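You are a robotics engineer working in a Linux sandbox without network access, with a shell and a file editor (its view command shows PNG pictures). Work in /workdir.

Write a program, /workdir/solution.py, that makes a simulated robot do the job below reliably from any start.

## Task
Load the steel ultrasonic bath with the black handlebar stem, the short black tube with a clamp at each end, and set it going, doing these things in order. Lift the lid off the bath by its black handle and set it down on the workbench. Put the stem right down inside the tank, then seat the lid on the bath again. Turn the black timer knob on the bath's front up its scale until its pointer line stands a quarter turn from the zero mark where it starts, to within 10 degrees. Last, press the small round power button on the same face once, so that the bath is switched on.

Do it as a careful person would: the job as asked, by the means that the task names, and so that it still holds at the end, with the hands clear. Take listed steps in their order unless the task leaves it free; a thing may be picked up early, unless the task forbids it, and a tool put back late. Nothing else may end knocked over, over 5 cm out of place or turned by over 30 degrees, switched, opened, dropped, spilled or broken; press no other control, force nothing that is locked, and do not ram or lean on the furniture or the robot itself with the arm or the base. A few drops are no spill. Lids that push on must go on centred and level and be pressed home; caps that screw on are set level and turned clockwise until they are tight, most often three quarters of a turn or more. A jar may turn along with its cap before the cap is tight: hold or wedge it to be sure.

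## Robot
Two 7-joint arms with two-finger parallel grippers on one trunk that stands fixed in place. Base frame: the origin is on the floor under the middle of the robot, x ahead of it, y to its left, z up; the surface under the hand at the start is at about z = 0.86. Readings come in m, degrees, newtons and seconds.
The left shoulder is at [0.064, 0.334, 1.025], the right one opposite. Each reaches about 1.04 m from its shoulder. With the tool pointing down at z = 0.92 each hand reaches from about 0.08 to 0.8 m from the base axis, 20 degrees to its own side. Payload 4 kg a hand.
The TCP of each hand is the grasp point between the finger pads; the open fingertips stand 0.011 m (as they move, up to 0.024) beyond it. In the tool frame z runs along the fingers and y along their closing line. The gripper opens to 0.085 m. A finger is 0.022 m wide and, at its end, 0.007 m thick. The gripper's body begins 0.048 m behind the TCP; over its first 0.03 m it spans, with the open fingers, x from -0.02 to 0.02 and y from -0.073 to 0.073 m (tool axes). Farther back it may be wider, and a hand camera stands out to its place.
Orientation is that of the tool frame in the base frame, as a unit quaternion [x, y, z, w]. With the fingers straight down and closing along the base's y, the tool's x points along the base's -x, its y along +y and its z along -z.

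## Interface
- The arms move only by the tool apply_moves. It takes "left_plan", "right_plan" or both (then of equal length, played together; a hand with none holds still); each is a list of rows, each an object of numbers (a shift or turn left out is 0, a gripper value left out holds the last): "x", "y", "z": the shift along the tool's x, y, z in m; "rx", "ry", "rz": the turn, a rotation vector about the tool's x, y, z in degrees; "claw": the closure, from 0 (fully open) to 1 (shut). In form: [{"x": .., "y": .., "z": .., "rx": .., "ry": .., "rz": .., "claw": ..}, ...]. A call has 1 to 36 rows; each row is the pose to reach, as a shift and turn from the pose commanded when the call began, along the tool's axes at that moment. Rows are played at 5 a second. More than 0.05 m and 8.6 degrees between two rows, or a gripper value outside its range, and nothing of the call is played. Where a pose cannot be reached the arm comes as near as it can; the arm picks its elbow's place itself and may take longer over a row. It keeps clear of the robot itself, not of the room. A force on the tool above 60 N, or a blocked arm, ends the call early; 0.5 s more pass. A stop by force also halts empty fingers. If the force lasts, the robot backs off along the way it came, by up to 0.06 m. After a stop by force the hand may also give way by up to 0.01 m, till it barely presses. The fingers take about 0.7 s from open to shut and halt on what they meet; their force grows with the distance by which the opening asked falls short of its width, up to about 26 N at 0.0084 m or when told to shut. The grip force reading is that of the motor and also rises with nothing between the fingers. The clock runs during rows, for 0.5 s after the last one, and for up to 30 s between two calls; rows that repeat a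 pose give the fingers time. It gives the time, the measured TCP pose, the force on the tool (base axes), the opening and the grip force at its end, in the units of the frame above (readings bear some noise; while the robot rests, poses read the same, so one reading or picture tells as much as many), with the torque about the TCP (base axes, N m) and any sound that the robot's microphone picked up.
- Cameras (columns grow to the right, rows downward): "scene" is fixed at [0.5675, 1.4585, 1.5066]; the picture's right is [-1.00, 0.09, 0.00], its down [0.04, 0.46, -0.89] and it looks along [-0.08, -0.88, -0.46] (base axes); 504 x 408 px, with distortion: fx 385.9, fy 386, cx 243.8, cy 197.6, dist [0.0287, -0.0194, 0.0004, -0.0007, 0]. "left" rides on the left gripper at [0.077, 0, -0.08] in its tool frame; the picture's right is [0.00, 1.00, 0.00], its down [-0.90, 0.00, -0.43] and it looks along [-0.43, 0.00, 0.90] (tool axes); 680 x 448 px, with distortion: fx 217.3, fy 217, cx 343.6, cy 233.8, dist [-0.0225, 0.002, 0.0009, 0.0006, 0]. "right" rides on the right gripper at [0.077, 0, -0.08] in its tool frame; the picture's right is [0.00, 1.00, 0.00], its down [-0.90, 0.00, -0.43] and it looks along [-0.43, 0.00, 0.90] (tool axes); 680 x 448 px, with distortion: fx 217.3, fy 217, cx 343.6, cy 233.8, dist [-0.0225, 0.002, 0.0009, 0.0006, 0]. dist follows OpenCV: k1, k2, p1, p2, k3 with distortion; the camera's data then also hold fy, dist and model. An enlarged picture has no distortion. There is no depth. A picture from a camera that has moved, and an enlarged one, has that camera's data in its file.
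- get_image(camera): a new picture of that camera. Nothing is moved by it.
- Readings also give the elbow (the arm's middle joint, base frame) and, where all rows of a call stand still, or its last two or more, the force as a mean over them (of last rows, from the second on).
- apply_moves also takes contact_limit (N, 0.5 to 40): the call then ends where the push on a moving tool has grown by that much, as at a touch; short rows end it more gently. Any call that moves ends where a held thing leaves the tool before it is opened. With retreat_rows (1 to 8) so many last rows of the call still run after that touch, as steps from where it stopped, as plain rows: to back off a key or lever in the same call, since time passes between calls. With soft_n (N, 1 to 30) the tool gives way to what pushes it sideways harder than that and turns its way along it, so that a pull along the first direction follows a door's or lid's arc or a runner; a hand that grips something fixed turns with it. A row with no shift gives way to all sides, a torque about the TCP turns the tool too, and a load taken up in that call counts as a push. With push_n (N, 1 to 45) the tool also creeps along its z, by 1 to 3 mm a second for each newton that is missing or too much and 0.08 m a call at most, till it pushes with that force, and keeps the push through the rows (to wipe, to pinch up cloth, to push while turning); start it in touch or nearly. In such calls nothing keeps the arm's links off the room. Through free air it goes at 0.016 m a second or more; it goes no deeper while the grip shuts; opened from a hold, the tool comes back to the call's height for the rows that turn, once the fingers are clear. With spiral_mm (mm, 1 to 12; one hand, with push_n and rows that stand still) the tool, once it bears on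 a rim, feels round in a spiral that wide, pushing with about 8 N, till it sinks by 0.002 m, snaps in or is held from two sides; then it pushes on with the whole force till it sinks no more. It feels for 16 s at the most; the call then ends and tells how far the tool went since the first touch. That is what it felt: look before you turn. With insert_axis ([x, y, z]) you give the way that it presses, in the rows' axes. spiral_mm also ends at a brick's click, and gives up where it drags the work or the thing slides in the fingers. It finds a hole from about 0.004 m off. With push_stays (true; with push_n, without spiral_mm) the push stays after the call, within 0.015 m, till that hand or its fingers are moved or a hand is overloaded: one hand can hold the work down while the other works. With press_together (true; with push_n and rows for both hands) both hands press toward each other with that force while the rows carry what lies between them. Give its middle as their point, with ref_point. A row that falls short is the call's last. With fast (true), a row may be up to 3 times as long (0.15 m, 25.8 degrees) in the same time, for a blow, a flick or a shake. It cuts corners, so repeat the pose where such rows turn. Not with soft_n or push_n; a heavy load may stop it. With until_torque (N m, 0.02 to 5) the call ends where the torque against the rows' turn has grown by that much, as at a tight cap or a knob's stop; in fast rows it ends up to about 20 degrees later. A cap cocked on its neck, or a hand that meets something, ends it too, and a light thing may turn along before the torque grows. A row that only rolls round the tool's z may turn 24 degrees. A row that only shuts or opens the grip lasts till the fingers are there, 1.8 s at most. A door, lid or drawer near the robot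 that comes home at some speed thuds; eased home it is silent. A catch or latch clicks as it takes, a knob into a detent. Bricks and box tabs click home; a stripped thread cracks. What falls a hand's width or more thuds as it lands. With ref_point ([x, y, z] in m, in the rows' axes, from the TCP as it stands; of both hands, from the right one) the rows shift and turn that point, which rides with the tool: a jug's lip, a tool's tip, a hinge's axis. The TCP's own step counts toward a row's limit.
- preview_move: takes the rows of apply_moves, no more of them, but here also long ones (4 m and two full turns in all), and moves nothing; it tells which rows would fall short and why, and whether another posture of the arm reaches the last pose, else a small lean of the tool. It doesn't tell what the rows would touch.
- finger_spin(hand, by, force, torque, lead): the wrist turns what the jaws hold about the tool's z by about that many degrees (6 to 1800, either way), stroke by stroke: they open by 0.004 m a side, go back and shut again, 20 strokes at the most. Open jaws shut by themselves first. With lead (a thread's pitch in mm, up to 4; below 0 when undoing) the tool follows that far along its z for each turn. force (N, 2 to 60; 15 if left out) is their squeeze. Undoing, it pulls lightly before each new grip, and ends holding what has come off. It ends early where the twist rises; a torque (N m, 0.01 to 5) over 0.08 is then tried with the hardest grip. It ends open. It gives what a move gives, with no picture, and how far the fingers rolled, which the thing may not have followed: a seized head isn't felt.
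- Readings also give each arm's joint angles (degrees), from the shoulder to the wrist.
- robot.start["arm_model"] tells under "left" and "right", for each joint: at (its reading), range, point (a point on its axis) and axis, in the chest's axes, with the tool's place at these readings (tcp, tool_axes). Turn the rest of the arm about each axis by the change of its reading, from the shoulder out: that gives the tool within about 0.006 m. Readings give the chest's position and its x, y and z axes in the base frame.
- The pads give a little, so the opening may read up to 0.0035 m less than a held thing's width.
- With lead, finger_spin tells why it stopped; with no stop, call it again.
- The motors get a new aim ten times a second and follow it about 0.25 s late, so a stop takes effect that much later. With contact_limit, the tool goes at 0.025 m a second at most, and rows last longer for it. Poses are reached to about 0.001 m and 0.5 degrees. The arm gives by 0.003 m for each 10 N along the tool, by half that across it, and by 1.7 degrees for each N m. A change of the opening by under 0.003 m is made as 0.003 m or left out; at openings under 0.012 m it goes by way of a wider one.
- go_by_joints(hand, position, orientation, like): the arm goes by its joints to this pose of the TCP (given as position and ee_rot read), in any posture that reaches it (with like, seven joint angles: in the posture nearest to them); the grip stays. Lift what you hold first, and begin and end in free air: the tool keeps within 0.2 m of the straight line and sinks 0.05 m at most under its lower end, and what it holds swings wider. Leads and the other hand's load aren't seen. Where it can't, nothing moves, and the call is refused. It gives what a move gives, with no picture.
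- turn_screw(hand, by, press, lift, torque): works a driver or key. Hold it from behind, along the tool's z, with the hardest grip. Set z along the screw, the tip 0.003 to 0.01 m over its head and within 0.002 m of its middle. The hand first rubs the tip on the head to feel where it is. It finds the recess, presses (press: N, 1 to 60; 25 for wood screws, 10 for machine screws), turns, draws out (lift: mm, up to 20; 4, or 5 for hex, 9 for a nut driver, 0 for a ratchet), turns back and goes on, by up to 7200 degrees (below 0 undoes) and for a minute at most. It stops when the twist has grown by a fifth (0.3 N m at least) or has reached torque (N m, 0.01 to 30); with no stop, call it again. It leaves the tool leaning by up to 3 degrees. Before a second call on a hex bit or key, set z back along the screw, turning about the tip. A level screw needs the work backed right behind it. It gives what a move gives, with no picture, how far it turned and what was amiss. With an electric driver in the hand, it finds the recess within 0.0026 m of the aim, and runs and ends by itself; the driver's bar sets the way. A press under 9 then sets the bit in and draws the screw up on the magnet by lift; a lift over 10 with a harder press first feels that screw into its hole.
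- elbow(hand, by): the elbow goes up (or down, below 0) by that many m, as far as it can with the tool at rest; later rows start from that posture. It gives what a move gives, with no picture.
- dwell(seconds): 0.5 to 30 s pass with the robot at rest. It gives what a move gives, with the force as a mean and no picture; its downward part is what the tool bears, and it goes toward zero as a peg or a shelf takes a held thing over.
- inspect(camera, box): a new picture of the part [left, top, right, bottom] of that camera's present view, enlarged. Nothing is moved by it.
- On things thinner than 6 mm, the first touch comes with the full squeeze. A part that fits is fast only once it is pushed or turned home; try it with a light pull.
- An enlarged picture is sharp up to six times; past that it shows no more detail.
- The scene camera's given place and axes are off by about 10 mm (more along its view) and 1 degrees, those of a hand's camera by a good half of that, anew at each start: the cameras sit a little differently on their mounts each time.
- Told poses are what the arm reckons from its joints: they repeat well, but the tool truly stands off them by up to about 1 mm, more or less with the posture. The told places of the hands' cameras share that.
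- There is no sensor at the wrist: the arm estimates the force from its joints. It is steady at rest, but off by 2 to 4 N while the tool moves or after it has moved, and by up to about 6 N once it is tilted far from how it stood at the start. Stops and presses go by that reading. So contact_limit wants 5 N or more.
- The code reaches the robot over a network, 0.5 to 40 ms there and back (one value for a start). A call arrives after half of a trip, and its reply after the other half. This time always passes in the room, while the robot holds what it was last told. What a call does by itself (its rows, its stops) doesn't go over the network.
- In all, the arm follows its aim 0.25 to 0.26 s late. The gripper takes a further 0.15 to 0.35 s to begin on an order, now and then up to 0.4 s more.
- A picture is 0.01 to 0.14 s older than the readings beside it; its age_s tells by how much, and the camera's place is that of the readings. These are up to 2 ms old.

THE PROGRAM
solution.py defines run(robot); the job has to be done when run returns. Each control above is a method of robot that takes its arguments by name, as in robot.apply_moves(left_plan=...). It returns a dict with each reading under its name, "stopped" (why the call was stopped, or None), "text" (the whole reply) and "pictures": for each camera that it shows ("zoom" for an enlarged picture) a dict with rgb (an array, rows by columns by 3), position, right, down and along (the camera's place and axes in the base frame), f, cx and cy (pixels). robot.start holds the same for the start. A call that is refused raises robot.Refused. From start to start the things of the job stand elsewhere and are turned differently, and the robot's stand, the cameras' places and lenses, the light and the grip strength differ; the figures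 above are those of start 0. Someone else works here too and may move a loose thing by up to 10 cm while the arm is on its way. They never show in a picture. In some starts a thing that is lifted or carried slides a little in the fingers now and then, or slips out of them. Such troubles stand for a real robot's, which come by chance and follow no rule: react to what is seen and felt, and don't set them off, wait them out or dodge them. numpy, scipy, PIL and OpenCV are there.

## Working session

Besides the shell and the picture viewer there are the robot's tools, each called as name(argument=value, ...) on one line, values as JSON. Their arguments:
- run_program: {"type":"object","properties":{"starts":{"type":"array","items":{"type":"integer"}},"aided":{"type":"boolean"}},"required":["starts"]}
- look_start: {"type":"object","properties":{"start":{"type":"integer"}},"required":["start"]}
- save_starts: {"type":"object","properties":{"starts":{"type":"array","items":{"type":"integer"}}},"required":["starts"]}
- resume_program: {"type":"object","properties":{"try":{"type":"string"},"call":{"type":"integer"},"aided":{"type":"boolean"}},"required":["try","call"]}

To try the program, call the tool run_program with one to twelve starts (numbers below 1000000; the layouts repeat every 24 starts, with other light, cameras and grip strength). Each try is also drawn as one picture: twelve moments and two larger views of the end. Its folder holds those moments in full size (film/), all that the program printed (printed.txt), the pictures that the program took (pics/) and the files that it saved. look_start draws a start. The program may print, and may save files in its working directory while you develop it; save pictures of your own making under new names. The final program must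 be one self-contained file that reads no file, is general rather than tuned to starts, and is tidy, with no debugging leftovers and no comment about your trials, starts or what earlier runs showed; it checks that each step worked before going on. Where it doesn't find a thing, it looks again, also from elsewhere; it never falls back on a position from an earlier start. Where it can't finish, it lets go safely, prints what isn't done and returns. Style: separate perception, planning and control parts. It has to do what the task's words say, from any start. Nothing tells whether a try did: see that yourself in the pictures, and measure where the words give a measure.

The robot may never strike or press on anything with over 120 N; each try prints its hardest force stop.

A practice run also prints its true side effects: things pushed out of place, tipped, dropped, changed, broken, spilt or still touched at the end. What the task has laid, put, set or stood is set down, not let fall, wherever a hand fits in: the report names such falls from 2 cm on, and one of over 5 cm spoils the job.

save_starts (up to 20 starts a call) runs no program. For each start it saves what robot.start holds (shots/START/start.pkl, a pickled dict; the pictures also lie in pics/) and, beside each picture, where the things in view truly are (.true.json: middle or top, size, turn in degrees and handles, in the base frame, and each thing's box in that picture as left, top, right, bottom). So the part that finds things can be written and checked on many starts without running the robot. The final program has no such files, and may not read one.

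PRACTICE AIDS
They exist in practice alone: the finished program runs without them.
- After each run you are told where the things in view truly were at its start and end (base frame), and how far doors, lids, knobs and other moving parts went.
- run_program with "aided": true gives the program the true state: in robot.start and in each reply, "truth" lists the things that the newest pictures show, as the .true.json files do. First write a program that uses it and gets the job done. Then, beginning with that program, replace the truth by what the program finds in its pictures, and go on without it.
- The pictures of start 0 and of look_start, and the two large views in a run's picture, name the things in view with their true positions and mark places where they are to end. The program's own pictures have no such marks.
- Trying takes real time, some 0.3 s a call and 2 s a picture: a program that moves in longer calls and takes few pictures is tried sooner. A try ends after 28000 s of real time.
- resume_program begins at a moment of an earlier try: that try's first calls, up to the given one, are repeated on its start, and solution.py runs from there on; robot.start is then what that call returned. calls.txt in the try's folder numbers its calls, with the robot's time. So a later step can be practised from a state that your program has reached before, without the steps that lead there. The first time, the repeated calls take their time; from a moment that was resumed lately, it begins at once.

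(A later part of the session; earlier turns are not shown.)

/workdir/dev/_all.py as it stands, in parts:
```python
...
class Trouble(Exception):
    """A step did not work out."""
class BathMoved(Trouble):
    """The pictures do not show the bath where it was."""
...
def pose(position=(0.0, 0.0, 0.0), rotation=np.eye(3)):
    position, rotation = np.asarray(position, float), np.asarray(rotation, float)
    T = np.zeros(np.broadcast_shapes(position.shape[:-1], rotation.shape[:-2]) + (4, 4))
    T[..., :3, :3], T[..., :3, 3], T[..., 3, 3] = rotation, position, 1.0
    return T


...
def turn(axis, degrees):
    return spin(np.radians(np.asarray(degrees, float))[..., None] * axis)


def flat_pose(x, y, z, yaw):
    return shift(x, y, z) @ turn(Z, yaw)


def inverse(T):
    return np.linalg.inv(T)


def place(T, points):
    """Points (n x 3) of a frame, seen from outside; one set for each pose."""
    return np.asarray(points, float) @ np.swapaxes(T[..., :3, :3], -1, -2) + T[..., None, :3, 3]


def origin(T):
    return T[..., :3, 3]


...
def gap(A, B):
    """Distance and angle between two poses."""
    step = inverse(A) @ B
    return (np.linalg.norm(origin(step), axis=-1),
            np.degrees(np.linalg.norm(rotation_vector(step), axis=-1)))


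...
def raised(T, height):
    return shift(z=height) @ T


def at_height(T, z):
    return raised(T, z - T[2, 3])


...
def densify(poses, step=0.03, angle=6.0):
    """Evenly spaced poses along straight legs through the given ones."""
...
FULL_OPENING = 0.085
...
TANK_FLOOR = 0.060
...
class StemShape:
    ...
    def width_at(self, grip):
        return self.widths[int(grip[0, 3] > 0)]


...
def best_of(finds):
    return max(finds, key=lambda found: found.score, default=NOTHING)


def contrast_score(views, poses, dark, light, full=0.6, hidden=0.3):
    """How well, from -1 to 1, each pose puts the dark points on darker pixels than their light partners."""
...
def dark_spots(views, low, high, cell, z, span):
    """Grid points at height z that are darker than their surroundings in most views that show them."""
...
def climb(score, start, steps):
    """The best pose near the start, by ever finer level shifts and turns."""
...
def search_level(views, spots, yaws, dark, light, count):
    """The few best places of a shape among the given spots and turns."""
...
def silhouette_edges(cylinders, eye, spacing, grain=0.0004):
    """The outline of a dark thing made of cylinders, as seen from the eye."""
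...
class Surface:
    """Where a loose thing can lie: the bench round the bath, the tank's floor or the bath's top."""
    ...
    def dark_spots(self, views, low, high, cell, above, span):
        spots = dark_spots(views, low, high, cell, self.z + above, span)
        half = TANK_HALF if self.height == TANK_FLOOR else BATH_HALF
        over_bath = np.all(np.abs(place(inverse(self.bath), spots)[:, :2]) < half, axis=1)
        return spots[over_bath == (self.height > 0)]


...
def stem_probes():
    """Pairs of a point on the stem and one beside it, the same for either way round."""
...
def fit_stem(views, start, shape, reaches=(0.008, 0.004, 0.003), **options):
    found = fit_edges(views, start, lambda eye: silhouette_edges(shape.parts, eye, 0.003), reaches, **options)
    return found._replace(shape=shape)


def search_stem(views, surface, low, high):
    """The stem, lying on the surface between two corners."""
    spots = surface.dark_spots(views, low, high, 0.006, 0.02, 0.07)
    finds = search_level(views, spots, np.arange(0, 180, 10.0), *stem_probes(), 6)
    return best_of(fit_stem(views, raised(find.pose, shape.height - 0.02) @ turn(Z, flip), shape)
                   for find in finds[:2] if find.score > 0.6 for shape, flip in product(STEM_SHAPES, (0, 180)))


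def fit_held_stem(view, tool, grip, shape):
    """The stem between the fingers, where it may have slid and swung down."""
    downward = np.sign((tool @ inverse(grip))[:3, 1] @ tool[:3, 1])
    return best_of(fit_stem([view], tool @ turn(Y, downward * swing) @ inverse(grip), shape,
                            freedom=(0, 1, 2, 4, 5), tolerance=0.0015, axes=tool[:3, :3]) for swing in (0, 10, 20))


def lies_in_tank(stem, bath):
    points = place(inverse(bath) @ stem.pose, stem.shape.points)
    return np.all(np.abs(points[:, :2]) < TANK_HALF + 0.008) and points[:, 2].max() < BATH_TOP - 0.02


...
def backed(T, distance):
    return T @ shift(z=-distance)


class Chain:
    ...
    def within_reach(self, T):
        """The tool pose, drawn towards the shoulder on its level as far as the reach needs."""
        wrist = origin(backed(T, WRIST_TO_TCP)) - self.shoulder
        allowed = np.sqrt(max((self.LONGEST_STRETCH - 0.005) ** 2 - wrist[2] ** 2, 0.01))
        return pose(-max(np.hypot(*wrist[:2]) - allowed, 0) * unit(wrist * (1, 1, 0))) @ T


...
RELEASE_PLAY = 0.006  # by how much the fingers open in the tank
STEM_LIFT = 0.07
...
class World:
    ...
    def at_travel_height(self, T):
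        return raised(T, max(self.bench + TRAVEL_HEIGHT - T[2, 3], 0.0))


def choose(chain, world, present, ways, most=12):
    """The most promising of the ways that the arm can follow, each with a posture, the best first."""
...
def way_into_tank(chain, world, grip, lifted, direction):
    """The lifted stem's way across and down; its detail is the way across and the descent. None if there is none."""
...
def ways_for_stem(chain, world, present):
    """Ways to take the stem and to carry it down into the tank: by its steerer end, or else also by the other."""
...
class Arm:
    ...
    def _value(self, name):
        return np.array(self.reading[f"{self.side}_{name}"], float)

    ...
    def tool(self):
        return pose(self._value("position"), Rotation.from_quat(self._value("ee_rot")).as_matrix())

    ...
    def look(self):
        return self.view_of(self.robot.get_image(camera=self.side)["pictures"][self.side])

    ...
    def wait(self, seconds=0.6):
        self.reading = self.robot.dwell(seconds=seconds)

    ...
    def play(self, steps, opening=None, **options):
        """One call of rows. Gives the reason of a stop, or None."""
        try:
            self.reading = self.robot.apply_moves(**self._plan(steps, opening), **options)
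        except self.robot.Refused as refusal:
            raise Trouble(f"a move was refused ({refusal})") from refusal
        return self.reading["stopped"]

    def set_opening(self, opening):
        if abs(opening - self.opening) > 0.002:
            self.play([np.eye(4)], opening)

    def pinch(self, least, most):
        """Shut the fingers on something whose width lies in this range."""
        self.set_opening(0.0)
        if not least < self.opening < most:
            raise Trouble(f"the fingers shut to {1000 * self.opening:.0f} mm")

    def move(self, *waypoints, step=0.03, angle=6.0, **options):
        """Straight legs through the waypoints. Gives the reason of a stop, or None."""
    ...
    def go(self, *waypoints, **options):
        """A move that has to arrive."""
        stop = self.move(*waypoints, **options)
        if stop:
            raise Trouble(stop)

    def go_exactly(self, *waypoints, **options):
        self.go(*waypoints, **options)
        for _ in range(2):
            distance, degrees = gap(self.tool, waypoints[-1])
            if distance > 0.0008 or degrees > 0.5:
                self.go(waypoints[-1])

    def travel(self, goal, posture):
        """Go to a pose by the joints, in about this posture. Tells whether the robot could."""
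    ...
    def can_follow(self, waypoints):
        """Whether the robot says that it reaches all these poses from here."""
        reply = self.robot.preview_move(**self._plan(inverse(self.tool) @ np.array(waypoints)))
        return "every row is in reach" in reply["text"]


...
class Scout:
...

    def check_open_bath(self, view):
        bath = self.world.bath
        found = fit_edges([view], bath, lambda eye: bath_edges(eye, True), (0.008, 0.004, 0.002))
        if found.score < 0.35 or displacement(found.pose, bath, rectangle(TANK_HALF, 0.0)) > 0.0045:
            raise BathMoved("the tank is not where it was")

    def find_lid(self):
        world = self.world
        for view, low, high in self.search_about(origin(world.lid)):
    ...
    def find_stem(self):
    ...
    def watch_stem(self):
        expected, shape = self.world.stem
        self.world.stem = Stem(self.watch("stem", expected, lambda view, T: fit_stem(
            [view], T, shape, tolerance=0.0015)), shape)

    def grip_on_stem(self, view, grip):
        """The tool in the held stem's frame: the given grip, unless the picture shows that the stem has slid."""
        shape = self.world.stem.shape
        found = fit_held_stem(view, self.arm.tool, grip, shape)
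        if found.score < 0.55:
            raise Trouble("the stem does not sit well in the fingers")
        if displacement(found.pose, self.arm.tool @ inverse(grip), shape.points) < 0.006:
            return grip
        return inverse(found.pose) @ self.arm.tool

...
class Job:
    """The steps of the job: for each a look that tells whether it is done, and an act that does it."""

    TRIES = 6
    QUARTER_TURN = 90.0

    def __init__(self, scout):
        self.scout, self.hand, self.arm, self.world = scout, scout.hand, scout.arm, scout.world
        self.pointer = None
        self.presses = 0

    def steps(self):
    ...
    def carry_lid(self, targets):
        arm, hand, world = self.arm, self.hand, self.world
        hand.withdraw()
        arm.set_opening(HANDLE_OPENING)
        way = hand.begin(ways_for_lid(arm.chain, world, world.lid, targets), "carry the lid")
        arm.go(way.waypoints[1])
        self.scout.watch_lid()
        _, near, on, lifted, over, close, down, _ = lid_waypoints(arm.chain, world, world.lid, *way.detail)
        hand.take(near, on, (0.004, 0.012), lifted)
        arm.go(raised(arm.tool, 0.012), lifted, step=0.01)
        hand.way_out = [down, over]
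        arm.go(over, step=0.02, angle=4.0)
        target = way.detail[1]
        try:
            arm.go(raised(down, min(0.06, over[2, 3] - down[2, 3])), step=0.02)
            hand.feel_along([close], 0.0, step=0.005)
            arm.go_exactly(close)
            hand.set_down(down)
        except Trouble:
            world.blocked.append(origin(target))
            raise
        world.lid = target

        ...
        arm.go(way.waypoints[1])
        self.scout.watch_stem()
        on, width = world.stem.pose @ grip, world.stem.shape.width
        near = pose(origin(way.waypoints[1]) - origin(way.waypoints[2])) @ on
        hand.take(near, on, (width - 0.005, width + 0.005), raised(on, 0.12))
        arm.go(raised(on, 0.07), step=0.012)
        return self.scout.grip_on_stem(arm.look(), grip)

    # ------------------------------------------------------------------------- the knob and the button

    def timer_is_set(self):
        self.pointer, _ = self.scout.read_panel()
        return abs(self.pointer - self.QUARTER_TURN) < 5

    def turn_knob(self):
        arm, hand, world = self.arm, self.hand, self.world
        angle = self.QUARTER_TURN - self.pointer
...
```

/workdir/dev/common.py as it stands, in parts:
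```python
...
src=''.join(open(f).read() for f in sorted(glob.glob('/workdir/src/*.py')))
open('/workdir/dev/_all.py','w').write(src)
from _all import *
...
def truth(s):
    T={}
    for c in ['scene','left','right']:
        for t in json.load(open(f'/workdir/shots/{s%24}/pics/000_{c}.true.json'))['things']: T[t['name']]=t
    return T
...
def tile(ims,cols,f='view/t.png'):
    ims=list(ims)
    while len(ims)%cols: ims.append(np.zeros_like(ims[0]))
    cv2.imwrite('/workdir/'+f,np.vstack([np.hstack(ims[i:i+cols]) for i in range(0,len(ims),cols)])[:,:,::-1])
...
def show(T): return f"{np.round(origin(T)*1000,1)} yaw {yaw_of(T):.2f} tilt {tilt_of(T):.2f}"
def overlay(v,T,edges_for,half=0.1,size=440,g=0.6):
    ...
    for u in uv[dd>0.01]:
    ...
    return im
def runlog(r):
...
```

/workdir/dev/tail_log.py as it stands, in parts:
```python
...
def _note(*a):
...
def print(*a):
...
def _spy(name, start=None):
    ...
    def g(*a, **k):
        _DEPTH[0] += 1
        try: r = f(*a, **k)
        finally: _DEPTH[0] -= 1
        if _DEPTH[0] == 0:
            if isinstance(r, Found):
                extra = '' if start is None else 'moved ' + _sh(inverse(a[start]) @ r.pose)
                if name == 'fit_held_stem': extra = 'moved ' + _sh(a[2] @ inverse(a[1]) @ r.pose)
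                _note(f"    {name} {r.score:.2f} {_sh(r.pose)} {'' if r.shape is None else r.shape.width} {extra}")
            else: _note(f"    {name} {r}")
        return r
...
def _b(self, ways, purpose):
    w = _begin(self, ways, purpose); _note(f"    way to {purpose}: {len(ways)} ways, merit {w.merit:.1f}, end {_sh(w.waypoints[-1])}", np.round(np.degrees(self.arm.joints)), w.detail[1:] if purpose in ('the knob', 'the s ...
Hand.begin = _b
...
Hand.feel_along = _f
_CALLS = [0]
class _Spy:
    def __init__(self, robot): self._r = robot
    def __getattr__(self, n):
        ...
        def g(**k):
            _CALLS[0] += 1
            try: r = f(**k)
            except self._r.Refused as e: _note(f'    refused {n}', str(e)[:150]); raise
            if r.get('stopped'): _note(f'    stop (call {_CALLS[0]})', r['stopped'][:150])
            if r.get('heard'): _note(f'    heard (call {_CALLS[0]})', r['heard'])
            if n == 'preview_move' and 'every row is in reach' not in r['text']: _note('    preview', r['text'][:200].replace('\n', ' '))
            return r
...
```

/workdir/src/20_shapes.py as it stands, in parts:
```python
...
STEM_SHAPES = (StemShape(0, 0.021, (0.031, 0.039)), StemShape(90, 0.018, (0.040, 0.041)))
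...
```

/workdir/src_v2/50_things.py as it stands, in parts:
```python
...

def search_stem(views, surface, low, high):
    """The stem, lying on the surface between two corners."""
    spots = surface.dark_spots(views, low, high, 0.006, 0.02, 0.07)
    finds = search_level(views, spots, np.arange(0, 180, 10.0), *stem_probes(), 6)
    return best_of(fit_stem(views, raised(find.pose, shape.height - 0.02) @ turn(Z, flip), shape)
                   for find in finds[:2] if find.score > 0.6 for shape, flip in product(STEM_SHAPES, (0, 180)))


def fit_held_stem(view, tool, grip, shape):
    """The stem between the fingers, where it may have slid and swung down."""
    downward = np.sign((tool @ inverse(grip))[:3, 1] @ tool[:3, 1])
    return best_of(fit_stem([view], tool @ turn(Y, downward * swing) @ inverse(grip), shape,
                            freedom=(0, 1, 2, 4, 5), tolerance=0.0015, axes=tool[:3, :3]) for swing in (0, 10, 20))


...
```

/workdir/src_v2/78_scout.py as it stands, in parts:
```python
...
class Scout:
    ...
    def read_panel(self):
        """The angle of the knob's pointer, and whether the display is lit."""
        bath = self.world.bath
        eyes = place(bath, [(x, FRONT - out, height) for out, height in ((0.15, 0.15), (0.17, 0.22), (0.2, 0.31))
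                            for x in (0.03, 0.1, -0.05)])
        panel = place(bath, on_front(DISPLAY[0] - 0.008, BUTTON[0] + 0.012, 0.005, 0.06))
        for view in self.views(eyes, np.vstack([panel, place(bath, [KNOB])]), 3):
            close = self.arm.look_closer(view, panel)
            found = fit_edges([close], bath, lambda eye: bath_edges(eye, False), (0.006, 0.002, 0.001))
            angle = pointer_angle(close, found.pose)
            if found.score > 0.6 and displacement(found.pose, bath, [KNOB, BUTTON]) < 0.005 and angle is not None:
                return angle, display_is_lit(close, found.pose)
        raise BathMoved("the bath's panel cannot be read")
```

```bash
cd /workdir && python3 - <<'E'
p='dev/common.py'; s=open(p).read()
s=s.replace("open('/workdir/dev/_all.py','w').write(src)","import os\nif open('/workdir/dev/_all.py').read()!=src:\n    open(f'/workdir/dev/_all{os.getpid()}.tmp','w').write(src); os.replace(f'/workdir/dev/_all{os.getpid()}.tmp','/workdir/dev/_all.py')")
open(p,'w').write(s)
E
cat > src/75_hand.py <<'E'
class Hand:
    """The working arm among the things on the bench. It keeps in mind how to get out again."""

    PRESS = 0.004  # how far the arm pushes on when a lowered thing has touched

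    def __init__(self, arm, world):
        self.arm, self.world = arm, world
        self.way_out = []  # poses that lead back out of a tight place
        self.way_back = []  # poses that lead to where the held thing was taken from
        self.loose = FULL_OPENING  # the opening with which it was taken
        self.lost_at = None  # where a thing has slipped out of the fingers

    def withdraw(self):
        """Back out the way the hand came, and up to travelling height."""
        if len(self.way_out):
            self.arm.go(*self._rest_of(self.way_out), step=0.015, angle=4.0)
        self.way_out = []
        high = self.arm.chain.within_reach(self.world.at_travel_height(self.arm.tool))
        if gap(self.arm.tool, high)[0] > 0.02:
            self.arm.go(high)

    def _rest_of(self, path):
        """The waypoints of a path that still lie ahead of the tool."""
        legs = np.array([gap(self.arm.tool, densify(leg, 0.002))[0].min() for leg in zip(path[:-1], path[1:])])
        return list(path[1 + np.flatnonzero(legs < legs.min() + 0.001)[-1]:])

    def begin(self, ways, purpose):
        """Travel to the beginning of the best way that the arm can follow."""
        self.withdraw()
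        for way, posture in choose(self.arm.chain, self.world, self.arm.joints, ways):
            if self.arm.travel(way.waypoints[0], posture) and self.arm.can_follow(way.waypoints[1:]):
                return way
        raise Trouble(f"the arm has no way to {purpose}")

    def carry(self, *waypoints, **options):
        """Move on, with the held thing if there is one. Gives the reason of a stop, or None."""
        if self.way_back:
            self.way_back[:0] = waypoints[::-1]
        stop = self.arm.move(*waypoints, **options)
        if self.has_lost_its_load() or "left the tool" in (stop or ""):
            raise Trouble("the held thing has slipped out")
        if stop and "contact_limit" not in options:
            raise Trouble(stop)
        return stop

    def feel_along(self, path, near_enough, step=0.004, limit=8):
        """Follow the rest of a path gently. Tells whether a touch near its end stopped the tool."""
        for _ in range(3):
            stop = self.carry(*self._rest_of(path), step=step, angle=2.0, contact_limit=limit)
            if not stop or gap(self.arm.tool, path[-1])[0] < near_enough:
                return bool(stop)
        raise Trouble("something is in the way")

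    def close_in(self, goal):
        """The last stretch towards a grip."""
        if self.feel_along([self.arm.tool, goal], 0.004):
            self.arm.go(backed(self.arm.tool, 0.0015))

    def take(self, near, on, widths):
        """Come from the pose near and grip a thing at the pose on."""
        self.loose = self.arm.opening
        self.arm.go_exactly(pose((origin(near) - origin(on)) * 0.4) @ on)
        self.way_out = [on, near]
        self.close_in(on)
        try:
            self.arm.pinch(*widths)
        except Trouble:
            self.arm.set_opening(self.loose)
            raise
        self.way_out, self.way_back = [], [on]

    def has_lost_its_load(self):
        return bool(self.way_back) and self.arm.opening < 0.003

    def lower(self, waypoints, early, **options):
        """Lower the held thing till it bears firmly, which may be this much before the last waypoint."""
        path = [self.arm.tool, *waypoints, raised(waypoints[-1], -0.008)]
        for _ in range(3):
            if not self.feel_along(path, early + 0.008, **options):
                return
            touched = self.arm.tool
            self.arm.play([inverse(touched) @ raised(touched, -self.PRESS)] * 2)
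            if touched[2, 3] - self.arm.tool[2, 3] < self.PRESS / 2:
                return

    def let_go(self, opening):
        self.way_back = []
        self.arm.set_opening(opening)

    def set_down(self, waypoints, early, **options):
        """Lower the held thing, let it go and be ready to back off."""
        self.lower(waypoints, early, **options)
        self.let_go(self.loose)
        self.way_out = [self.arm.tool, backed(self.arm.tool, 0.05)]

    def recover(self):
        """Lay back what is held and get clear."""
        if self.way_back:
            self.arm.wait(1.0)
        if self.has_lost_its_load():
            self.way_back, self.lost_at = [], origin(self.arm.tool)
        if self.way_back:
            self.set_down(self._rest_of(self.way_back), 0.1, limit=10)
        self.withdraw()

    def give_up(self):
        """With no way left: set what is held on what lies under it, and rise."""
        if self.way_back and not self.has_lost_its_load():
            self.arm.move(at_height(self.arm.tool, self.world.bench), step=0.004, contact_limit=8)
            self.arm.move(raised(self.arm.tool, -self.PRESS))
            self.let_go(self.loose)
        self.way_out, self.way_back = [], []
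        self.arm.move(raised(self.arm.tool, 0.1), step=0.004, contact_limit=15)


E
python3 - <<'E'
p='/workdir/src/80_job.py'; s=open(p).read()
a=s.index('        hand.take(near, on, (0.004, 0.012), lifted)'); b=s.index('    # ------------------------------------------------------------------------- the knob and the button')
s=s[:a]+'''        hand.take(near, on, (0.004, 0.012))
        hand.carry(raised(arm.tool, 0.012), lifted, step=0.01)
        hand.carry(over, raised(down, min(0.06, over[2, 3] - down[2, 3])), step=0.02, angle=4.0)
        target = way.detail[1]
        try:
            hand.feel_along([arm.tool, close], 0.0, step=0.005)
            arm.go_exactly(close)
            hand.set_down([down], 0.006, step=0.0015, limit=6)
        except Trouble:
            world.blocked.append(origin(target))
            raise
        world.lid = target

    # ------------------------------------------------------------------------- the stem

    def stem_is_in(self):
        return lies_in_tank(self.scout.find_stem(), self.world.bath)

    def load_stem(self):
        arm, hand, world = self.arm, self.hand, self.world
        way = hand.begin(ways_for_stem(arm.chain, world, arm.joints), "carry the stem")
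        planned, opening, direction, into = way.detail
        self.pick_up_stem(planned, opening, *way.waypoints[1:3])
        grip = self.scout.grip_on_stem(planned)
        if grip is not planned:
            into = way_into_tank(arm.chain, world, grip, arm.tool, direction)
            if into is None or not arm.can_follow(into.waypoints):
                raise Trouble("the stem has slid too far in the fingers")
        across, descent = into.detail
        hand.carry(*across)
        self.scout.check_open_bath(arm.look())
        tools = world.bath @ descent @ grip
        hand.way_out = tools[::-1]
        hand.lower(tools, 0.022)
        hand.let_go(arm.opening + RELEASE_PLAY)
        arm.wait()
        world.stem = world.stem._replace(pose=raised(world.bath, TANK_FLOOR))

    def pick_up_stem(self, grip, opening, near, expected):
        self.arm.set_opening(opening)
        self.arm.go(near)
        self.scout.watch_stem()
        on, width = self.world.stem.pose @ grip, self.world.stem.shape.width_at(grip)
        self.hand.take(pose(origin(near) - origin(expected)) @ on, on, (width - 0.005, width + 0.005))
        self.hand.carry(raised(on, STEM_LIFT), step=0.012)

'''+s[b:]
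s=s.replace("TRIES = 6","TRIES = 10")
open(p,'w').write(s)

p='/workdir/src/78_scout.py'; s=open(p).read()
s=s.replace('''    def check_open_bath(self, view):
        bath = self.world.bath
''','''    def check_open_bath(self, view):
        """Make sure of the bath's place by its tank's rim, and refine it."""
        bath = self.world.bath
''')
s=s.replace('''            raise BathMoved("the tank is not where it was")
''','''            raise BathMoved("the tank is not where it was")
        if found.score > 0.6:
            self.world.bath = found.pose
''')
s=s.replace('''    def grip_on_stem(self, view, grip):
        """The tool in the held stem's frame: the given grip, unless the picture shows that the stem has slid."""
        shape = self.world.stem.shape
        found = fit_held_stem(view, self.arm.tool, grip, shape)''','''    def grip_on_stem(self, grip):
        """The tool in the held stem's frame: the given grip, unless a picture shows that the stem has slid."""
        shape = self.world.stem.shape
        found = fit_held_stem(self.arm.look(), self.arm.tool, grip, shape)''')
s=s.replace("shape.points) < 0.006:","shape.points) < 0.008:")
open(p,'w').write(s)

p='/workdir/src/50_things.py'; s=open(p).read()
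s=s.replace("downward = np.sign((tool @ inverse(grip))[:3, 1] @ tool[:3, 1])","downward = -np.sign(grip[0, 3] * grip[1, 1])")
open(p,'w').write(s)
p='/workdir/dev/tail_log.py'; s=open(p).read()
s=s.replace("r.shape.width}","r.shape.widths[0]}").replace("w.detail[1:] if purpose in ('the knob', 'the stem') else ''","w.detail[1:3] if purpose in ('the knob', 'carry the stem') else ''")
s=s.replace('''_CALLS = [0]
''','''_lower = Hand.lower
def _l(self, w, *a, **k):
    _lower(self, w, *a, **k); _note('    lowered: above the planned end by', np.round(1000 * (self.arm.tool[2, 3] - w[-1][2, 3]), 1), self.arm.force, self.arm._value('moment'))
Hand.lower = _l
_CALLS = [0]
''')
s=s.replace('''            _CALLS[0] += 1
            try: r = f(**k)
''','''            try: r = f(**k); _CALLS[0] += 1
''')
open(p,'w').write(s)
E
grep -n "picture\|search_stem\|fit_stem" runs/016_start1/notes.txt | grep -B1 "search_stem 0.[1-9]\|fit_stem" | cut -c1-120 | head -70
```

```text
12:  picture 9 t=32.0 by survey
16:    search_stem 0.86 [441.4 -78.5 880.8] y25.9 t0.0 0.031 
--
43:  picture 14 t=115.0 by views
44:    search_stem 0.75 [440.8 -78.9 880.8] y25.7 t0.0 0.031 
--
50:  picture 15 t=127.2 by watch
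51:    fit_stem 0.73 [440.8 -79.4 880.8] y25.5 t0.0 0.031 moved [-0.3 -0.5  0. ] y-0.1 t0.0
52:  picture 16 t=128.8 by watch
53:    fit_stem 0.74 [441.  -79.2 880.8] y25.5 t0.0 0.031 moved [0.3 0.1 0. ] y0.0 t0.0
--
66:  picture 18 t=157.0 by views
67:    search_stem 0.78 [432.2 -93.4 880.8] y34.0 t0.0 0.031 
--
73:  picture 19 t=166.1 by watch
74:    fit_stem 0.81 [431.9 -93.  880.8] y34.2 t0.0 0.031 moved [-0.1  0.6  0. ] y0.3 t0.0
75:  picture 20 t=167.7 by watch
76:    fit_stem 0.83 [431.8 -93.1 880.8] y34.1 t0.0 0.031 moved [-0.1 -0.   0. ] y-0.1 t0.0
--
90:  picture 22 t=199.4 by views
91:    search_stem 0.77 [436.1 -90.3 880.8] y34.1 t0.0 0.031 
--
97:  picture 23 t=208.6 by watch
98:    fit_stem 0.76 [436.1 -90.4 880.8] y33.4 t0.0 0.031 moved [-0.  -0.1  0. ] y-0.7 t0.0
99:  picture 24 t=210.2 by watch
100:    fit_stem 0.78 [436.2 -90.2 880.8] y33.7 t0.0 0.031 moved [0.2 0.2 0. ] y0.3 t0.0
--
111:  picture 26 t=243.6 by views
112:    search_stem 0.78 [436.9 -89.9 880.8] y33.5 t0.0 0.031 
--
118:  picture 27 t=252.7 by watch
119:    fit_stem 0.71 [436.6 -90.1 880.8] y33.3 t0.0 0.031 moved [-0.4  0.   0. ] y-0.1 t0.0
120:  picture 28 t=254.3 by watch
121:    fit_stem 0.73 [436.6 -90.1 880.8] y33.3 t0.0 0.031 moved [-0. -0.  0.] y-0.0 t0.0
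--
131:  picture 30 t=271.6 by views
132:    search_stem 0.61 [323.3  25.4 880.8] y7.9 t0.0 0.031 
--
136:  picture 31 t=277.8 by views
137:    search_stem 0.78 [322.2  37.9 877.8] y0.2 t0.0 0.04 
--
143:  picture 32 t=289.6 by watch
144:    fit_stem 0.96 [323.1  37.1 877.8] y-1.2 t0.0 0.04 moved [ 0.9 -0.8  0. ] y-1.4 t0.0
145:  picture 33 t=291.2 by watch
146:    fit_stem 0.97 [323.2  37.1 877.8] y-1.2 t0.0 0.04 moved [ 0.1 -0.   0. ] y-0.0 t0.0
--
157:  picture 35 t=322.0 by views
158:    search_stem 0.54 [323.9  27.9 877.8] y178.5 t0.0 0.04 
--
162:  picture 36 t=327.5 by views
163:    search_stem 0.90 [322.9  38.3 877.8] y-0.9 t0.0 0.04 
--
169:  picture 37 t=337.3 by watch
170:    fit_stem 0.97 [322.8  38.  877.8] y-1.3 t0.0 0.04 moved [-0.2 -0.3  0. ] y-0.4 t0.0
171:  picture 38 t=338.9 by watch
172:    fit_stem 0.95 [322.6  38.  877.8] y-1.3 t0.0 0.04 moved [-0.2 -0.   0. ] y0.1 t0.0
180:  picture 39 t=369.9 by views
181:    search_stem 0.92 [312.9  -8.8 877.8] y31.7 t0.0 0.04 
```

```bash
cd /workdir/dev && cat > t_s.py <<'E'
from common import *
cases=[('016_start1',30,(0.3231,0.0371,-1.2,1)),('016_start1',35,(0.3228,0.038,-1.3,1)),('016_start6',14,(0.4545,0.4802,-13.5,0)),('016_start1',26,(0.4366,-0.0901,33.3,0))]
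ims=[]
for r,i,(x,y,yaw,k) in cases:
    d=runlog(r); v=d['V'][i]; sh=STEM_SHAPES[k]; T=flat_pose(x,y,d['bench']+sh.height,yaw)
    S=Surface(d['bath'],0.0); lo=np.array([x,y])-0.25
    spots=S.dark_spots([v],lo,lo+0.5,0.006,0.02,0.07); finds=search_level([v],spots,np.arange(0,180,10.0),*stem_probes(),6)
    t=time.time(); f=search_stem([v],S,lo,lo+0.5); t=time.time()-t
    print(r,i,'rough',[(round(q.score,2),show(inverse(T)@q.pose)) for q in finds[:2]],'\n  found',round(f.score,2),show(inverse(T)@f.pose),f.shape.widths,'at truth',round(fit_stem([v],T,sh).score,2),f'{t:.1f}s')
    ims.append(overlay(v,f.pose,lambda e:silhouette_edges(f.shape.parts,e,0.003),0.11))
tile(ims,4)
E
python3 t_s.py
```

```text
016_start1 30 rough [(0.97, '[-23.4  -3.    2. ] yaw 176.50 tilt 0.00'), (0.89, '[ 8.2 -8.3  2. ] yaw 11.20 tilt 0.00')] 
  found 0.6 [ 0.1 -9.9  0. ] yaw 9.10 tilt 0.00 (0.04, 0.041) at truth 0.85 2.1s
016_start1 35 rough [(0.89, '[-0.8 -7.   2. ] yaw 0.50 tilt 0.00'), (0.73, '[-100.   -67.8    2. ] yaw 90.60 tilt 0.00')] 
  found 0.9 [-0.2 -0.1  0. ] yaw 0.06 tilt 0.00 (0.04, 0.041) at truth 0.92 1.4s
016_start6 14 rough [(0.94, '[-10.4   2.6  -1. ] yaw -175.80 tilt 0.00'), (0.86, '[24.1  4.7 -1. ] yaw -178.00 tilt 0.00')] 
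  found 0.61 [15.3  0.9  0. ] yaw 0.29 tilt 0.00 (0.031, 0.039) at truth 0.77 1.4s
016_start1 26 rough [(1.0, '[ 2.8  0.6 -1. ] yaw -0.30 tilt 0.00'), (0.88, '[-12.5   1.   -1. ] yaw -5.90 tilt 0.00')] 
  found 0.77 [ 0.3 -0.   0. ] yaw 0.23 tilt 0.00 (0.031, 0.039) at truth 0.77 1.4s
```

View /workdir/view/t.png

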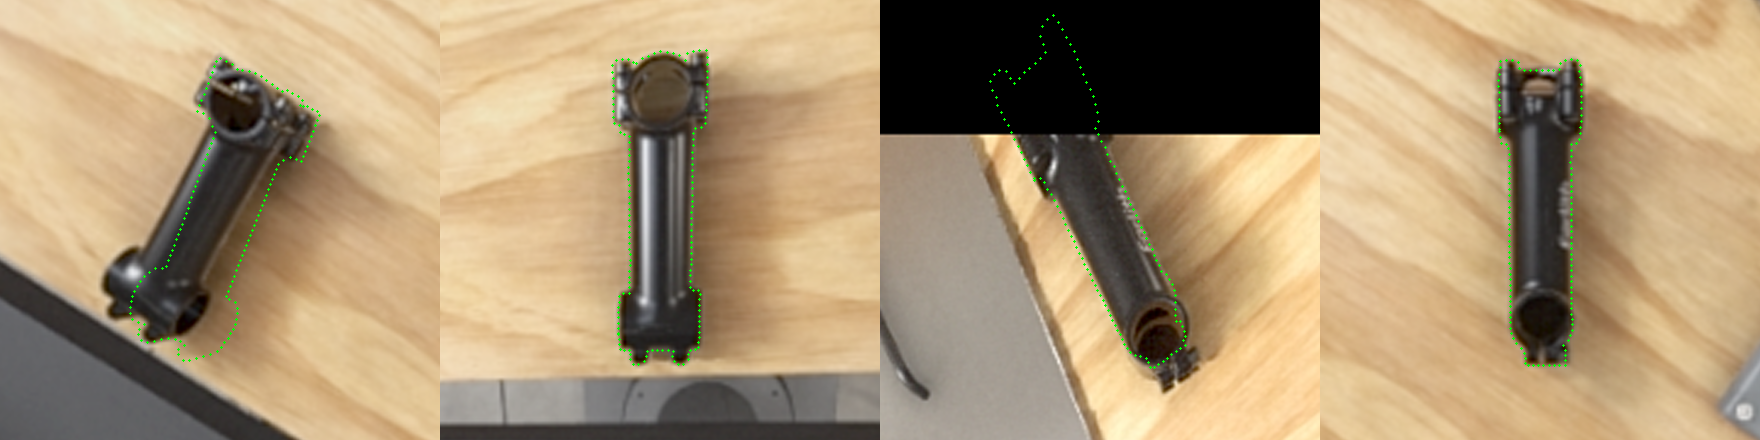

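```bash
cd /workdir && python3 - <<'E'
p='/workdir/src/50_things.py'; s=open(p).read()
a=s.index('def search_stem('); b=s.index('def fit_held_stem(')
s=s[:a]+'''def align_stem(views, start, shape):
    """The level pose near the start at which the stem's outline parts the darkest from the lightest."""
    outlines = [silhouette_edges(shape.parts, place(inverse(start), [view.eye])[0], 0.006) for view in views]

    def score(poses):
        return sum(contrast_score([view], poses, edges.points - 0.003 * edges.outward,
                                  edges.points + 0.003 * edges.outward, full=1.5) for view, edges in zip(views, outlines))

    return climb(score, start, ((0.007, 4.5), (0.004, 2.5), (0.002, 1.2))).pose


def search_stem(views, surface, low, high):
    """The stem, lying on the surface between two corners."""
    spots = surface.dark_spots(views, low, high, 0.006, 0.02, 0.07)
    finds = search_level(views, spots, np.arange(0, 180, 10.0), *stem_probes(), 6)
    starts = [(at_height(find.pose, surface.z + shape.height) @ turn(Z, flip), shape)
              for find in finds[:2] if find.score > 0.6 for shape, flip in product(STEM_SHAPES, (0, 180))]
    return best_of(fit_stem(views, align_stem(views, T, shape), shape, (0.005, 0.003, 0.003)) for T, shape in starts)


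'''+s[b:]
open(p,'w').write(s)
E
cd dev && python3 t_s.py && cat > t_s2.py <<'E'
from common import *
for r in sys.argv[1:]:
    d=runlog(r); V=[v for v in d['V'] if v.e['step']=='survey' and v.e['side']==d['side']][-8:]
    t=time.time(); f=search_stem(V,Surface(d['bath'],0.0),np.array((0.12,d['bath'][1,3]-0.45)),np.array((1.0,d['bath'][1,3]+0.7)))
    n=int(r.split('start')[1]); print(r,round(f.score,2),show(f.pose),f.shape.widths,truth(n)['handlebar stem']['centre'],truth(n)['handlebar stem']['yaw'],f'{time.time()-t:.1f}s')
E
python3 t_s2.py 016_start0 016_start1 016_start6 013_start19
```

```text
016_start1 30 rough [(0.97, '[-23.4  -3.    2. ] yaw 176.50 tilt 0.00'), (0.89, '[ 8.2 -8.3  2. ] yaw 11.20 tilt 0.00')] 
  found 0.79 [-0.5  0.7  0. ] yaw 1.61 tilt 0.00 (0.04, 0.041) at truth 0.85 1.4s
016_start1 35 rough [(0.89, '[-0.8 -7.   2. ] yaw 0.50 tilt 0.00'), (0.73, '[-100.   -67.8    2. ] yaw 90.60 tilt 0.00')] 
  found 0.92 [-0.3 -0.1  0. ] yaw 0.17 tilt 0.00 (0.04, 0.041) at truth 0.92 1.6s
016_start6 14 rough [(0.94, '[-10.4   2.6  -1. ] yaw -175.80 tilt 0.00'), (0.86, '[24.1  4.7 -1. ] yaw -178.00 tilt 0.00')] 
  found 0.79 [-0.1  0.7  0. ] yaw 0.79 tilt 0.00 (0.031, 0.039) at truth 0.77 1.3s
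016_start1 26 rough [(1.0, '[ 2.8  0.6 -1. ] yaw -0.30 tilt 0.00'), (0.88, '[-12.5   1.   -1. ] yaw -5.90 tilt 0.00')] 
  found 0.78 [ 0.3 -0.1  0. ] yaw 0.08 tilt 0.00 (0.031, 0.039) at truth 0.77 1.3s
016_start0 0.82 [ 305.4 -131.9  881.2] yaw -24.58 tilt 0.00 (0.031, 0.039) [0.304, -0.13, 0.881] -25.0 10.0s
016_start1 0.85 [441.5 -78.4 880.8] yaw 26.06 tilt 0.00 (0.031, 0.039) [0.442, -0.08, 0.881] 26.0 7.0s
016_start6 0.73 [455.6 479.8 880.9] yaw -13.95 tilt 0.00 (0.031, 0.039) [0.453, 0.48, 0.881] -14.0 7.8s
013_start19 0.74 [318.7 -28.6 881. ] yaw -110.33 tilt 0.00 (0.031, 0.039) [0.319, -0.028, 0.881] -110.0 7.4s
```

```bash
cd /workdir && sed -i 's/displacement(found.pose, bath, \[KNOB, BUTTON\]) < 0.005/displacement(found.pose, bath, [KNOB, BUTTON]) < 0.006/' src/78_scout.py && cat src/*.py dev/tail_log.py > solution.py && python3 -m pyflakes solution.py 2>/dev/null | head; python3 -c "import ast;ast.parse(open('solution.py').read())"
```

```text
(no output)
```

run_program(starts=[24,25,9,3])

```text
start 24: the program ran to its end; ended at 327 s after 160 calls; force stops 0; side effects: none; picture: runs/019_start24/film.png
truly, at the start (base frame, m): bath lid middle [0.752, -0.279, 1.056], turned -123.0 degrees; plywood workbench top [0.65, 0.4, 0.86], turned -90.0 degrees; handlebar stem middle [0.304, -0.13, 0.881], turned -25.0 degrees; ultrasonic bath middle [0.752, -0.279, 0.95], turned -123.0 degrees; ultrasonic bath timer knob middle [0.653, -0.254, 0.892], turned to 0.0 degrees (shut 0.0, open 270.0); ultrasonic bath power button middle [0.625, -0.308, 0.886], slid to -0.0 (shut 0.0, open 0.002); thickness gauge plunger middle [0.4, -0.27, 1.01], slid to -0.0 (shut 0.0, open 0.03); thickness gauge power button middle [0.38, -0.292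, 0.955], slid to -0.0 (shut 0.0, open 0.003); feeler arm middle [0.551, -0.53, 1.025], turned to 105.0 degrees (shut -3.0, open 105.0); run-out handwheel middle [0.368, -0.534, 0.895], turned to 60.0 degrees (shut 0.0, open 360.0); nail brush middle [0.3, 0.3, 0.877], turned 0.0 degrees; brake rotor middle [0.566, 0.225, 0.861], turned -90.0 degrees
truly, at the end (base frame, m): bath lid middle [0.753, -0.278, 1.056], turned -123.0 degrees; plywood workbench top [0.65, 0.4, 0.86], turned -90.0 degrees; handlebar stem middle [0.751, -0.276, 0.941], turned -118.0 degrees; ultrasonic bath middle [0.752, -0.279, 0.95], turned -123.0 degrees; ultrasonic bath timer knob middle [0.653, -0.254, 0.892], turned to 90.2 degrees (shut 0.0, open 270.0); ultrasonic bath power button middle [0.625, -0.308, 0.886], slid to -0.0 (shut 0.0, open 0.002); thickness gauge plunger middle [0.4, -0.27, 1.01], slid to -0.0 (shut 0.0, open 0.03); thickness gauge power button middle [0.38, -0.292, 0.955], slid to -0.0 (shut 0.0, open 0.003); glazed brake pad middle [0.4, 0.47, 0.862], turned -90.0 degrees; worn out brake pad middle [0.4, 0.4, 0.862], turned -90.0 degrees; nail brush middle [0.3, 0.3, 0.877], turned 0.0 degrees; feeler arm middle [0.551, -0.53, 1.025], turned to 105.0 degrees (shut -3.0, open 105.0); sponge middle [0.5, 0.7, 0.876]
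truly, parts that move: ultrasonic bath timer knob turns from 0 (shut) to 270 (open) degrees: 0 at the start, 0 to 91.6 on the way, 90.2 at the end; ultrasonic bath power button slides from 0 (shut) to 2 (open) mm: -0 at the start, -0 to -0 on the way, -0 at the end; thickness gauge plunger slides from 0 (shut) to 30 (open) mm: -0 at the start, -0 to -0 on the way, -0 at the end; thickness gauge power button slides from 0 (shut) to 3 (open) mm: -0 at the start, -0 to -0 on the way, -0 at the end; feeler arm turns from -3 (shut) to 105 (open) degrees: 105 at the start, 105 to 105 on the way, 105 at the end; run-out handwheel turns from 0 (shut) to 360 (open) degrees: 60 at the start, 60 to 60 on the way, 60 at the end; run-out zero button slides from 0 (shut) to 3 (open) mm: -0 at the start, -0 to -0 on the way, -0 at the end; spray bottle trigger turns from 0 (shut) to 20 (open) degrees: -0 at the start, -0 to -0 on the way, -0 at the end
bath_is_on The job is done.

start 25: the program ran to its end; ended at 346 s after 176 calls; force stops 0; side effects: none; picture: runs/019_start25/film.png
truly, at the start (base frame, m): bath lid middle [0.866, -0.255, 1.056], turned -110.0 degrees; plywood workbench top [0.7, 0.4, 0.86], turned -90.0 degrees; handlebar stem middle [0.442, -0.08, 0.881], turned 26.0 degrees; ultrasonic bath middle [0.866, -0.255, 0.95], turned -110.0 degrees; ultrasonic bath timer knob middle [0.764, -0.254, 0.892], turned to 0.0 degrees (shut 0.0, open 270.0); ultrasonic bath power button middle [0.749, -0.313, 0.886], slid to -0.0 (shut 0.0, open 0.002); thickness gauge plunger middle [0.45, -0.27, 1.01], slid to -0.0 (shut 0.0, open 0.03); thickness gauge power button middle [0.43, -0.292, 0.955], slid to -0.0 (shut 0.0, open 0.003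); nail brush middle [0.35, 0.3, 0.877], turned 0.0 degrees
truly, at the end (base frame, m): bath lid middle [0.866, -0.256, 1.056], turned -109.0 degrees; plywood workbench top [0.7, 0.4, 0.86], turned -90.0 degrees; handlebar stem middle [0.865, -0.277, 0.941], turned 105.0 degrees; ultrasonic bath middle [0.866, -0.255, 0.95], turned -110.0 degrees; ultrasonic bath timer knob middle [0.764, -0.254, 0.892], turned to 90.0 degrees (shut 0.0, open 270.0); ultrasonic bath power button middle [0.749, -0.313, 0.886], slid to -0.0 (shut 0.0, open 0.002); thickness gauge plunger middle [0.45, -0.27, 1.01], slid to -0.0 (shut 0.0, open 0.03); feeler arm middle [0.601, -0.53, 1.025], turned to 105.0 degrees (shut -3.0, open 105.0); thickness gauge power button middle [0.43, -0.292, 0.955], slid to -0.0 (shut 0.0, open 0.003); glazed brake pad middle [0.45, 0.47, 0.862], turned -90.0 degrees; shock pump handle middle [1.05, -0.13, 1.102], slid to 0.0 (shut 0.0, open 0.09); worn out brake pad middle [0.45, 0.4, 0.862], turned -90.0 degrees; nail brush middle [0.35, 0.3, 0.877], turned 0.0 degrees; run-out zero button middle [0.57, -0.638, 0.96], slid to -0.0 (shut 0.0, open 0.003)
truly, parts that move: ultrasonic bath timer knob turns from 0 (shut) to 270 (open) degrees: 0 at the start, 0 to 90 on the way, 90 at the end; ultrasonic bath power button slides from 0 (shut) to 2 (open) mm: -0 at the start, -0 to -0 on the way, -0 at the end; thickness gauge plunger slides from 0 (shut) to 30 (open) mm: -0 at the start, -0 to -0 on the way, -0 at the end; thickness gauge power button slides from 0 (shut) to 3 (open) mm: -0 at the start, -0 to -0 on the way, -0 at the end; feeler arm turns from -3 (shut) to 105 (open) degrees: 105 at the start, 105 to 105 on the way, 105 at the end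; run-out zero button slides from 0 (shut) to 3 (open) mm: -0 at the start, -0 to -0 on the way, -0 at the end; run-out handwheel turns from 0 (shut) to 360 (open) degrees: 60 at the start, 60 to 60 on the way, 60 at the end; rotors drawer slides from 0 (shut) to 360 (open) mm: 0 at the start, 0 to 0 on the way, 0 at the end
seat_lid Trouble: the lid is no longer where it was.
bath_is_on The job is done.

start 9: the program ran to its end; ended at 566 s after 283 calls; force stops 0; side effects: none; picture: runs/019_start9/film.png
truly, at the start (base frame, m): bath lid middle [0.838, -0.402, 1.056], turned -83.0 degrees; plywood workbench top [0.65, 0.35, 0.86], turned -90.0 degrees; handlebar stem middle [0.394, -0.205, 0.881], turned -155.0 degrees; ultrasonic bath middle [0.838, -0.402, 0.95], turned -83.0 degrees; ultrasonic bath timer knob middle [0.746, -0.447, 0.892], turned to 0.0 degrees (shut 0.0, open 270.0); thickness gauge plunger middle [0.4, -0.32, 1.01], slid to -0.0 (shut 0.0, open 0.03); thickness gauge power button middle [0.38, -0.342, 0.955], slid to -0.0 (shut 0.0, open 0.003); feeler arm middle [0.551, -0.58, 1.025], turned to 105.0 degrees (shut -3.0, open 105.0); run-out handwheel middle [0.367, -0.584, 0.895], turned to 60.0 degrees (shut 0.0, open 360.0)
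truly, at the end (base frame, m): bath lid middle [0.837, -0.401, 1.056], turned -82.0 degrees; plywood workbench top [0.65, 0.35, 0.86], turned -90.0 degrees; handlebar stem middle [0.853, -0.435, 0.941], turned 127.0 degrees; ultrasonic bath middle [0.838, -0.402, 0.95], turned -83.0 degrees; ultrasonic bath timer knob middle [0.746, -0.447, 0.892], turned to 89.8 degrees (shut 0.0, open 270.0); ultrasonic bath power button middle [0.76, -0.507, 0.886], slid to -0.0 (shut 0.0, open 0.002); feeler arm middle [0.551, -0.58, 1.025], turned to 105.0 degrees (shut -3.0, open 105.0); wire brush middle [1.053, -0.519, 1.334], turned 0.0 degrees; thickness gauge plunger middle [0.4, -0.32, 1.01], slid to -0.0 (shut 0.0, open 0.03); run-out zero button middle [0.52, -0.688, 0.96], slid to -0.0 (shut 0.0, open 0.003); glazed brake pad middle [0.4, 0.42, 0.862], turned -90.0 degrees; greasy sprocket middle [0.68, -0.67, 0.861], turned -90.0 degrees; shock pump handle middle [1.0, -0.18, 1.102], slid to 0.0 (shut 0.0, open 0.09); worn out brake pad middle [0.4, 0.35, 0.862], turned -90.0 degrees; ultrasonic bath plug middle [1.097, -0.39, 1.02], turned -90.0 degrees; sponge middle [0.5, 0.65, 0.876]
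truly, parts that move: ultrasonic bath timer knob turns from 0 (shut) to 270 (open) degrees: 0 at the start, 0 to 89.8 on the way, 89.8 at the end; thickness gauge plunger slides from 0 (shut) to 30 (open) mm: -0 at the start, -0 to -0 on the way, -0 at the end; thickness gauge power button slides from 0 (shut) to 3 (open) mm: -0 at the start, -0 to -0 on the way, -0 at the end; feeler arm turns from -3 (shut) to 105 (open) degrees: 105 at the start, 105 to 105 on the way, 105 at the end; run-out handwheel turns from 0 (shut) to 360 (open) degrees: 60 at the start, 60 to 60 on the way, 60 at the end; run-out zero button slides from 0 (shut) to 3 (open) mm: -0 at the start, -0 to -0 on the way, -0 at the end; ultrasonic bath power button slides from 0 (shut) to 2 (open) mm: -0 at the start, -0 to -0 on the way, -0 at the end; rags drawer slides from 0 (shut) to 360 (open) mm: 0 at the start, 0 to 0 on the way, 0 at the end
load_stem Trouble: the stem has slid too far in the fingers.
load_stem Trouble: the stem has slid too far in the fingers.
load_stem Trouble: the stem has slid too far in the fingers.
load_stem Trouble in getting clear: the held thing has slipped out.
load_stem Trouble: the held thing has slipped out.
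load_stem Trouble: the stem has slid too far in the fingers.
bath_is_on The job is done.

start 3: the program ran to its end; ended at 358 s after 179 calls; force stops 0; side effects: none; picture: runs/019_start3/film.png
truly, at the start (base frame, m): bath lid middle [0.763, -0.112, 1.056], turned -108.0 degrees; plywood workbench top [0.7, 0.45, 0.86], turned -90.0 degrees; handlebar stem middle [0.401, -0.091, 0.881], turned -96.0 degrees; ultrasonic bath middle [0.764, -0.112, 0.95], turned -108.0 degrees; ultrasonic bath timer knob middle [0.662, -0.115, 0.892], turned to 0.0 degrees (shut 0.0, open 270.0); ultrasonic bath power button middle [0.649, -0.175, 0.886], slid to -0.0 (shut 0.0, open 0.002); thickness gauge plunger middle [0.45, -0.22, 1.01], slid to -0.0 (shut 0.0, open 0.03); thickness gauge power button middle [0.43, -0.242, 0.955], slid to -0.0 (shut 0.0, open 0.003); nail brush middle [0.35, 0.35, 0.877], turned 0.0 degrees
truly, at the end (base frame, m): bath lid middle [0.764, -0.112, 1.056], turned -107.0 degrees; plywood workbench top [0.7, 0.45, 0.86], turned -90.0 degrees; handlebar stem middle [0.768, -0.102, 0.941], turned -97.0 degrees; ultrasonic bath middle [0.764, -0.113, 0.95], turned -108.0 degrees; ultrasonic bath timer knob middle [0.662, -0.115, 0.892], turned to 90.3 degrees (shut 0.0, open 270.0); ultrasonic bath power button middle [0.649, -0.175, 0.886], slid to -0.0 (shut 0.0, open 0.002); thickness gauge plunger middle [0.45, -0.22, 1.01], slid to -0.0 (shut 0.0, open 0.03); thickness gauge power button middle [0.43, -0.242, 0.955], slid to -0.0 (shut 0.0, open 0.003); nail brush middle [0.35, 0.35, 0.877], turned 0.0 degrees; glazed brake pad middle [0.45, 0.52, 0.862], turned -90.0 degrees; worn out brake pad middle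 [0.45, 0.45, 0.862], turned -90.0 degrees; feeler arm middle [0.601, -0.48, 1.025], turned to 105.0 degrees (shut -3.0, open 105.0); shock pump handle middle [1.05, -0.08, 1.102], slid to 0.0 (shut 0.0, open 0.09)
truly, parts that move: ultrasonic bath timer knob turns from 0 (shut) to 270 (open) degrees: 0 at the start, 0 to 90.5 on the way, 90.3 at the end; ultrasonic bath power button slides from 0 (shut) to 2 (open) mm: -0 at the start, -0 to -0 on the way, -0 at the end; thickness gauge plunger slides from 0 (shut) to 30 (open) mm: -0 at the start, -0 to -0 on the way, -0 at the end; thickness gauge power button slides from 0 (shut) to 3 (open) mm: -0 at the start, -0 to -0 on the way, -0 at the end; feeler arm turns from -3 (shut) to 105 (open) degrees: 105 at the start, 105 to 105 on the way, 105 at the end; run-out handwheel turns from 0 (shut) to 360 (open) degrees: 60 at the start, 60 to 60 on the way, 60 at the end; run-out zero button slides from 0 (shut) to 3 (open) mm: -0 at the start, -0 to -0 on the way, -0 at the end; shock pump handle slides from 0 (shut) to 90 (open) mm: 0 at the start, 0 to 0 on the way, 0 at the end
bath_is_on The job is done.
```

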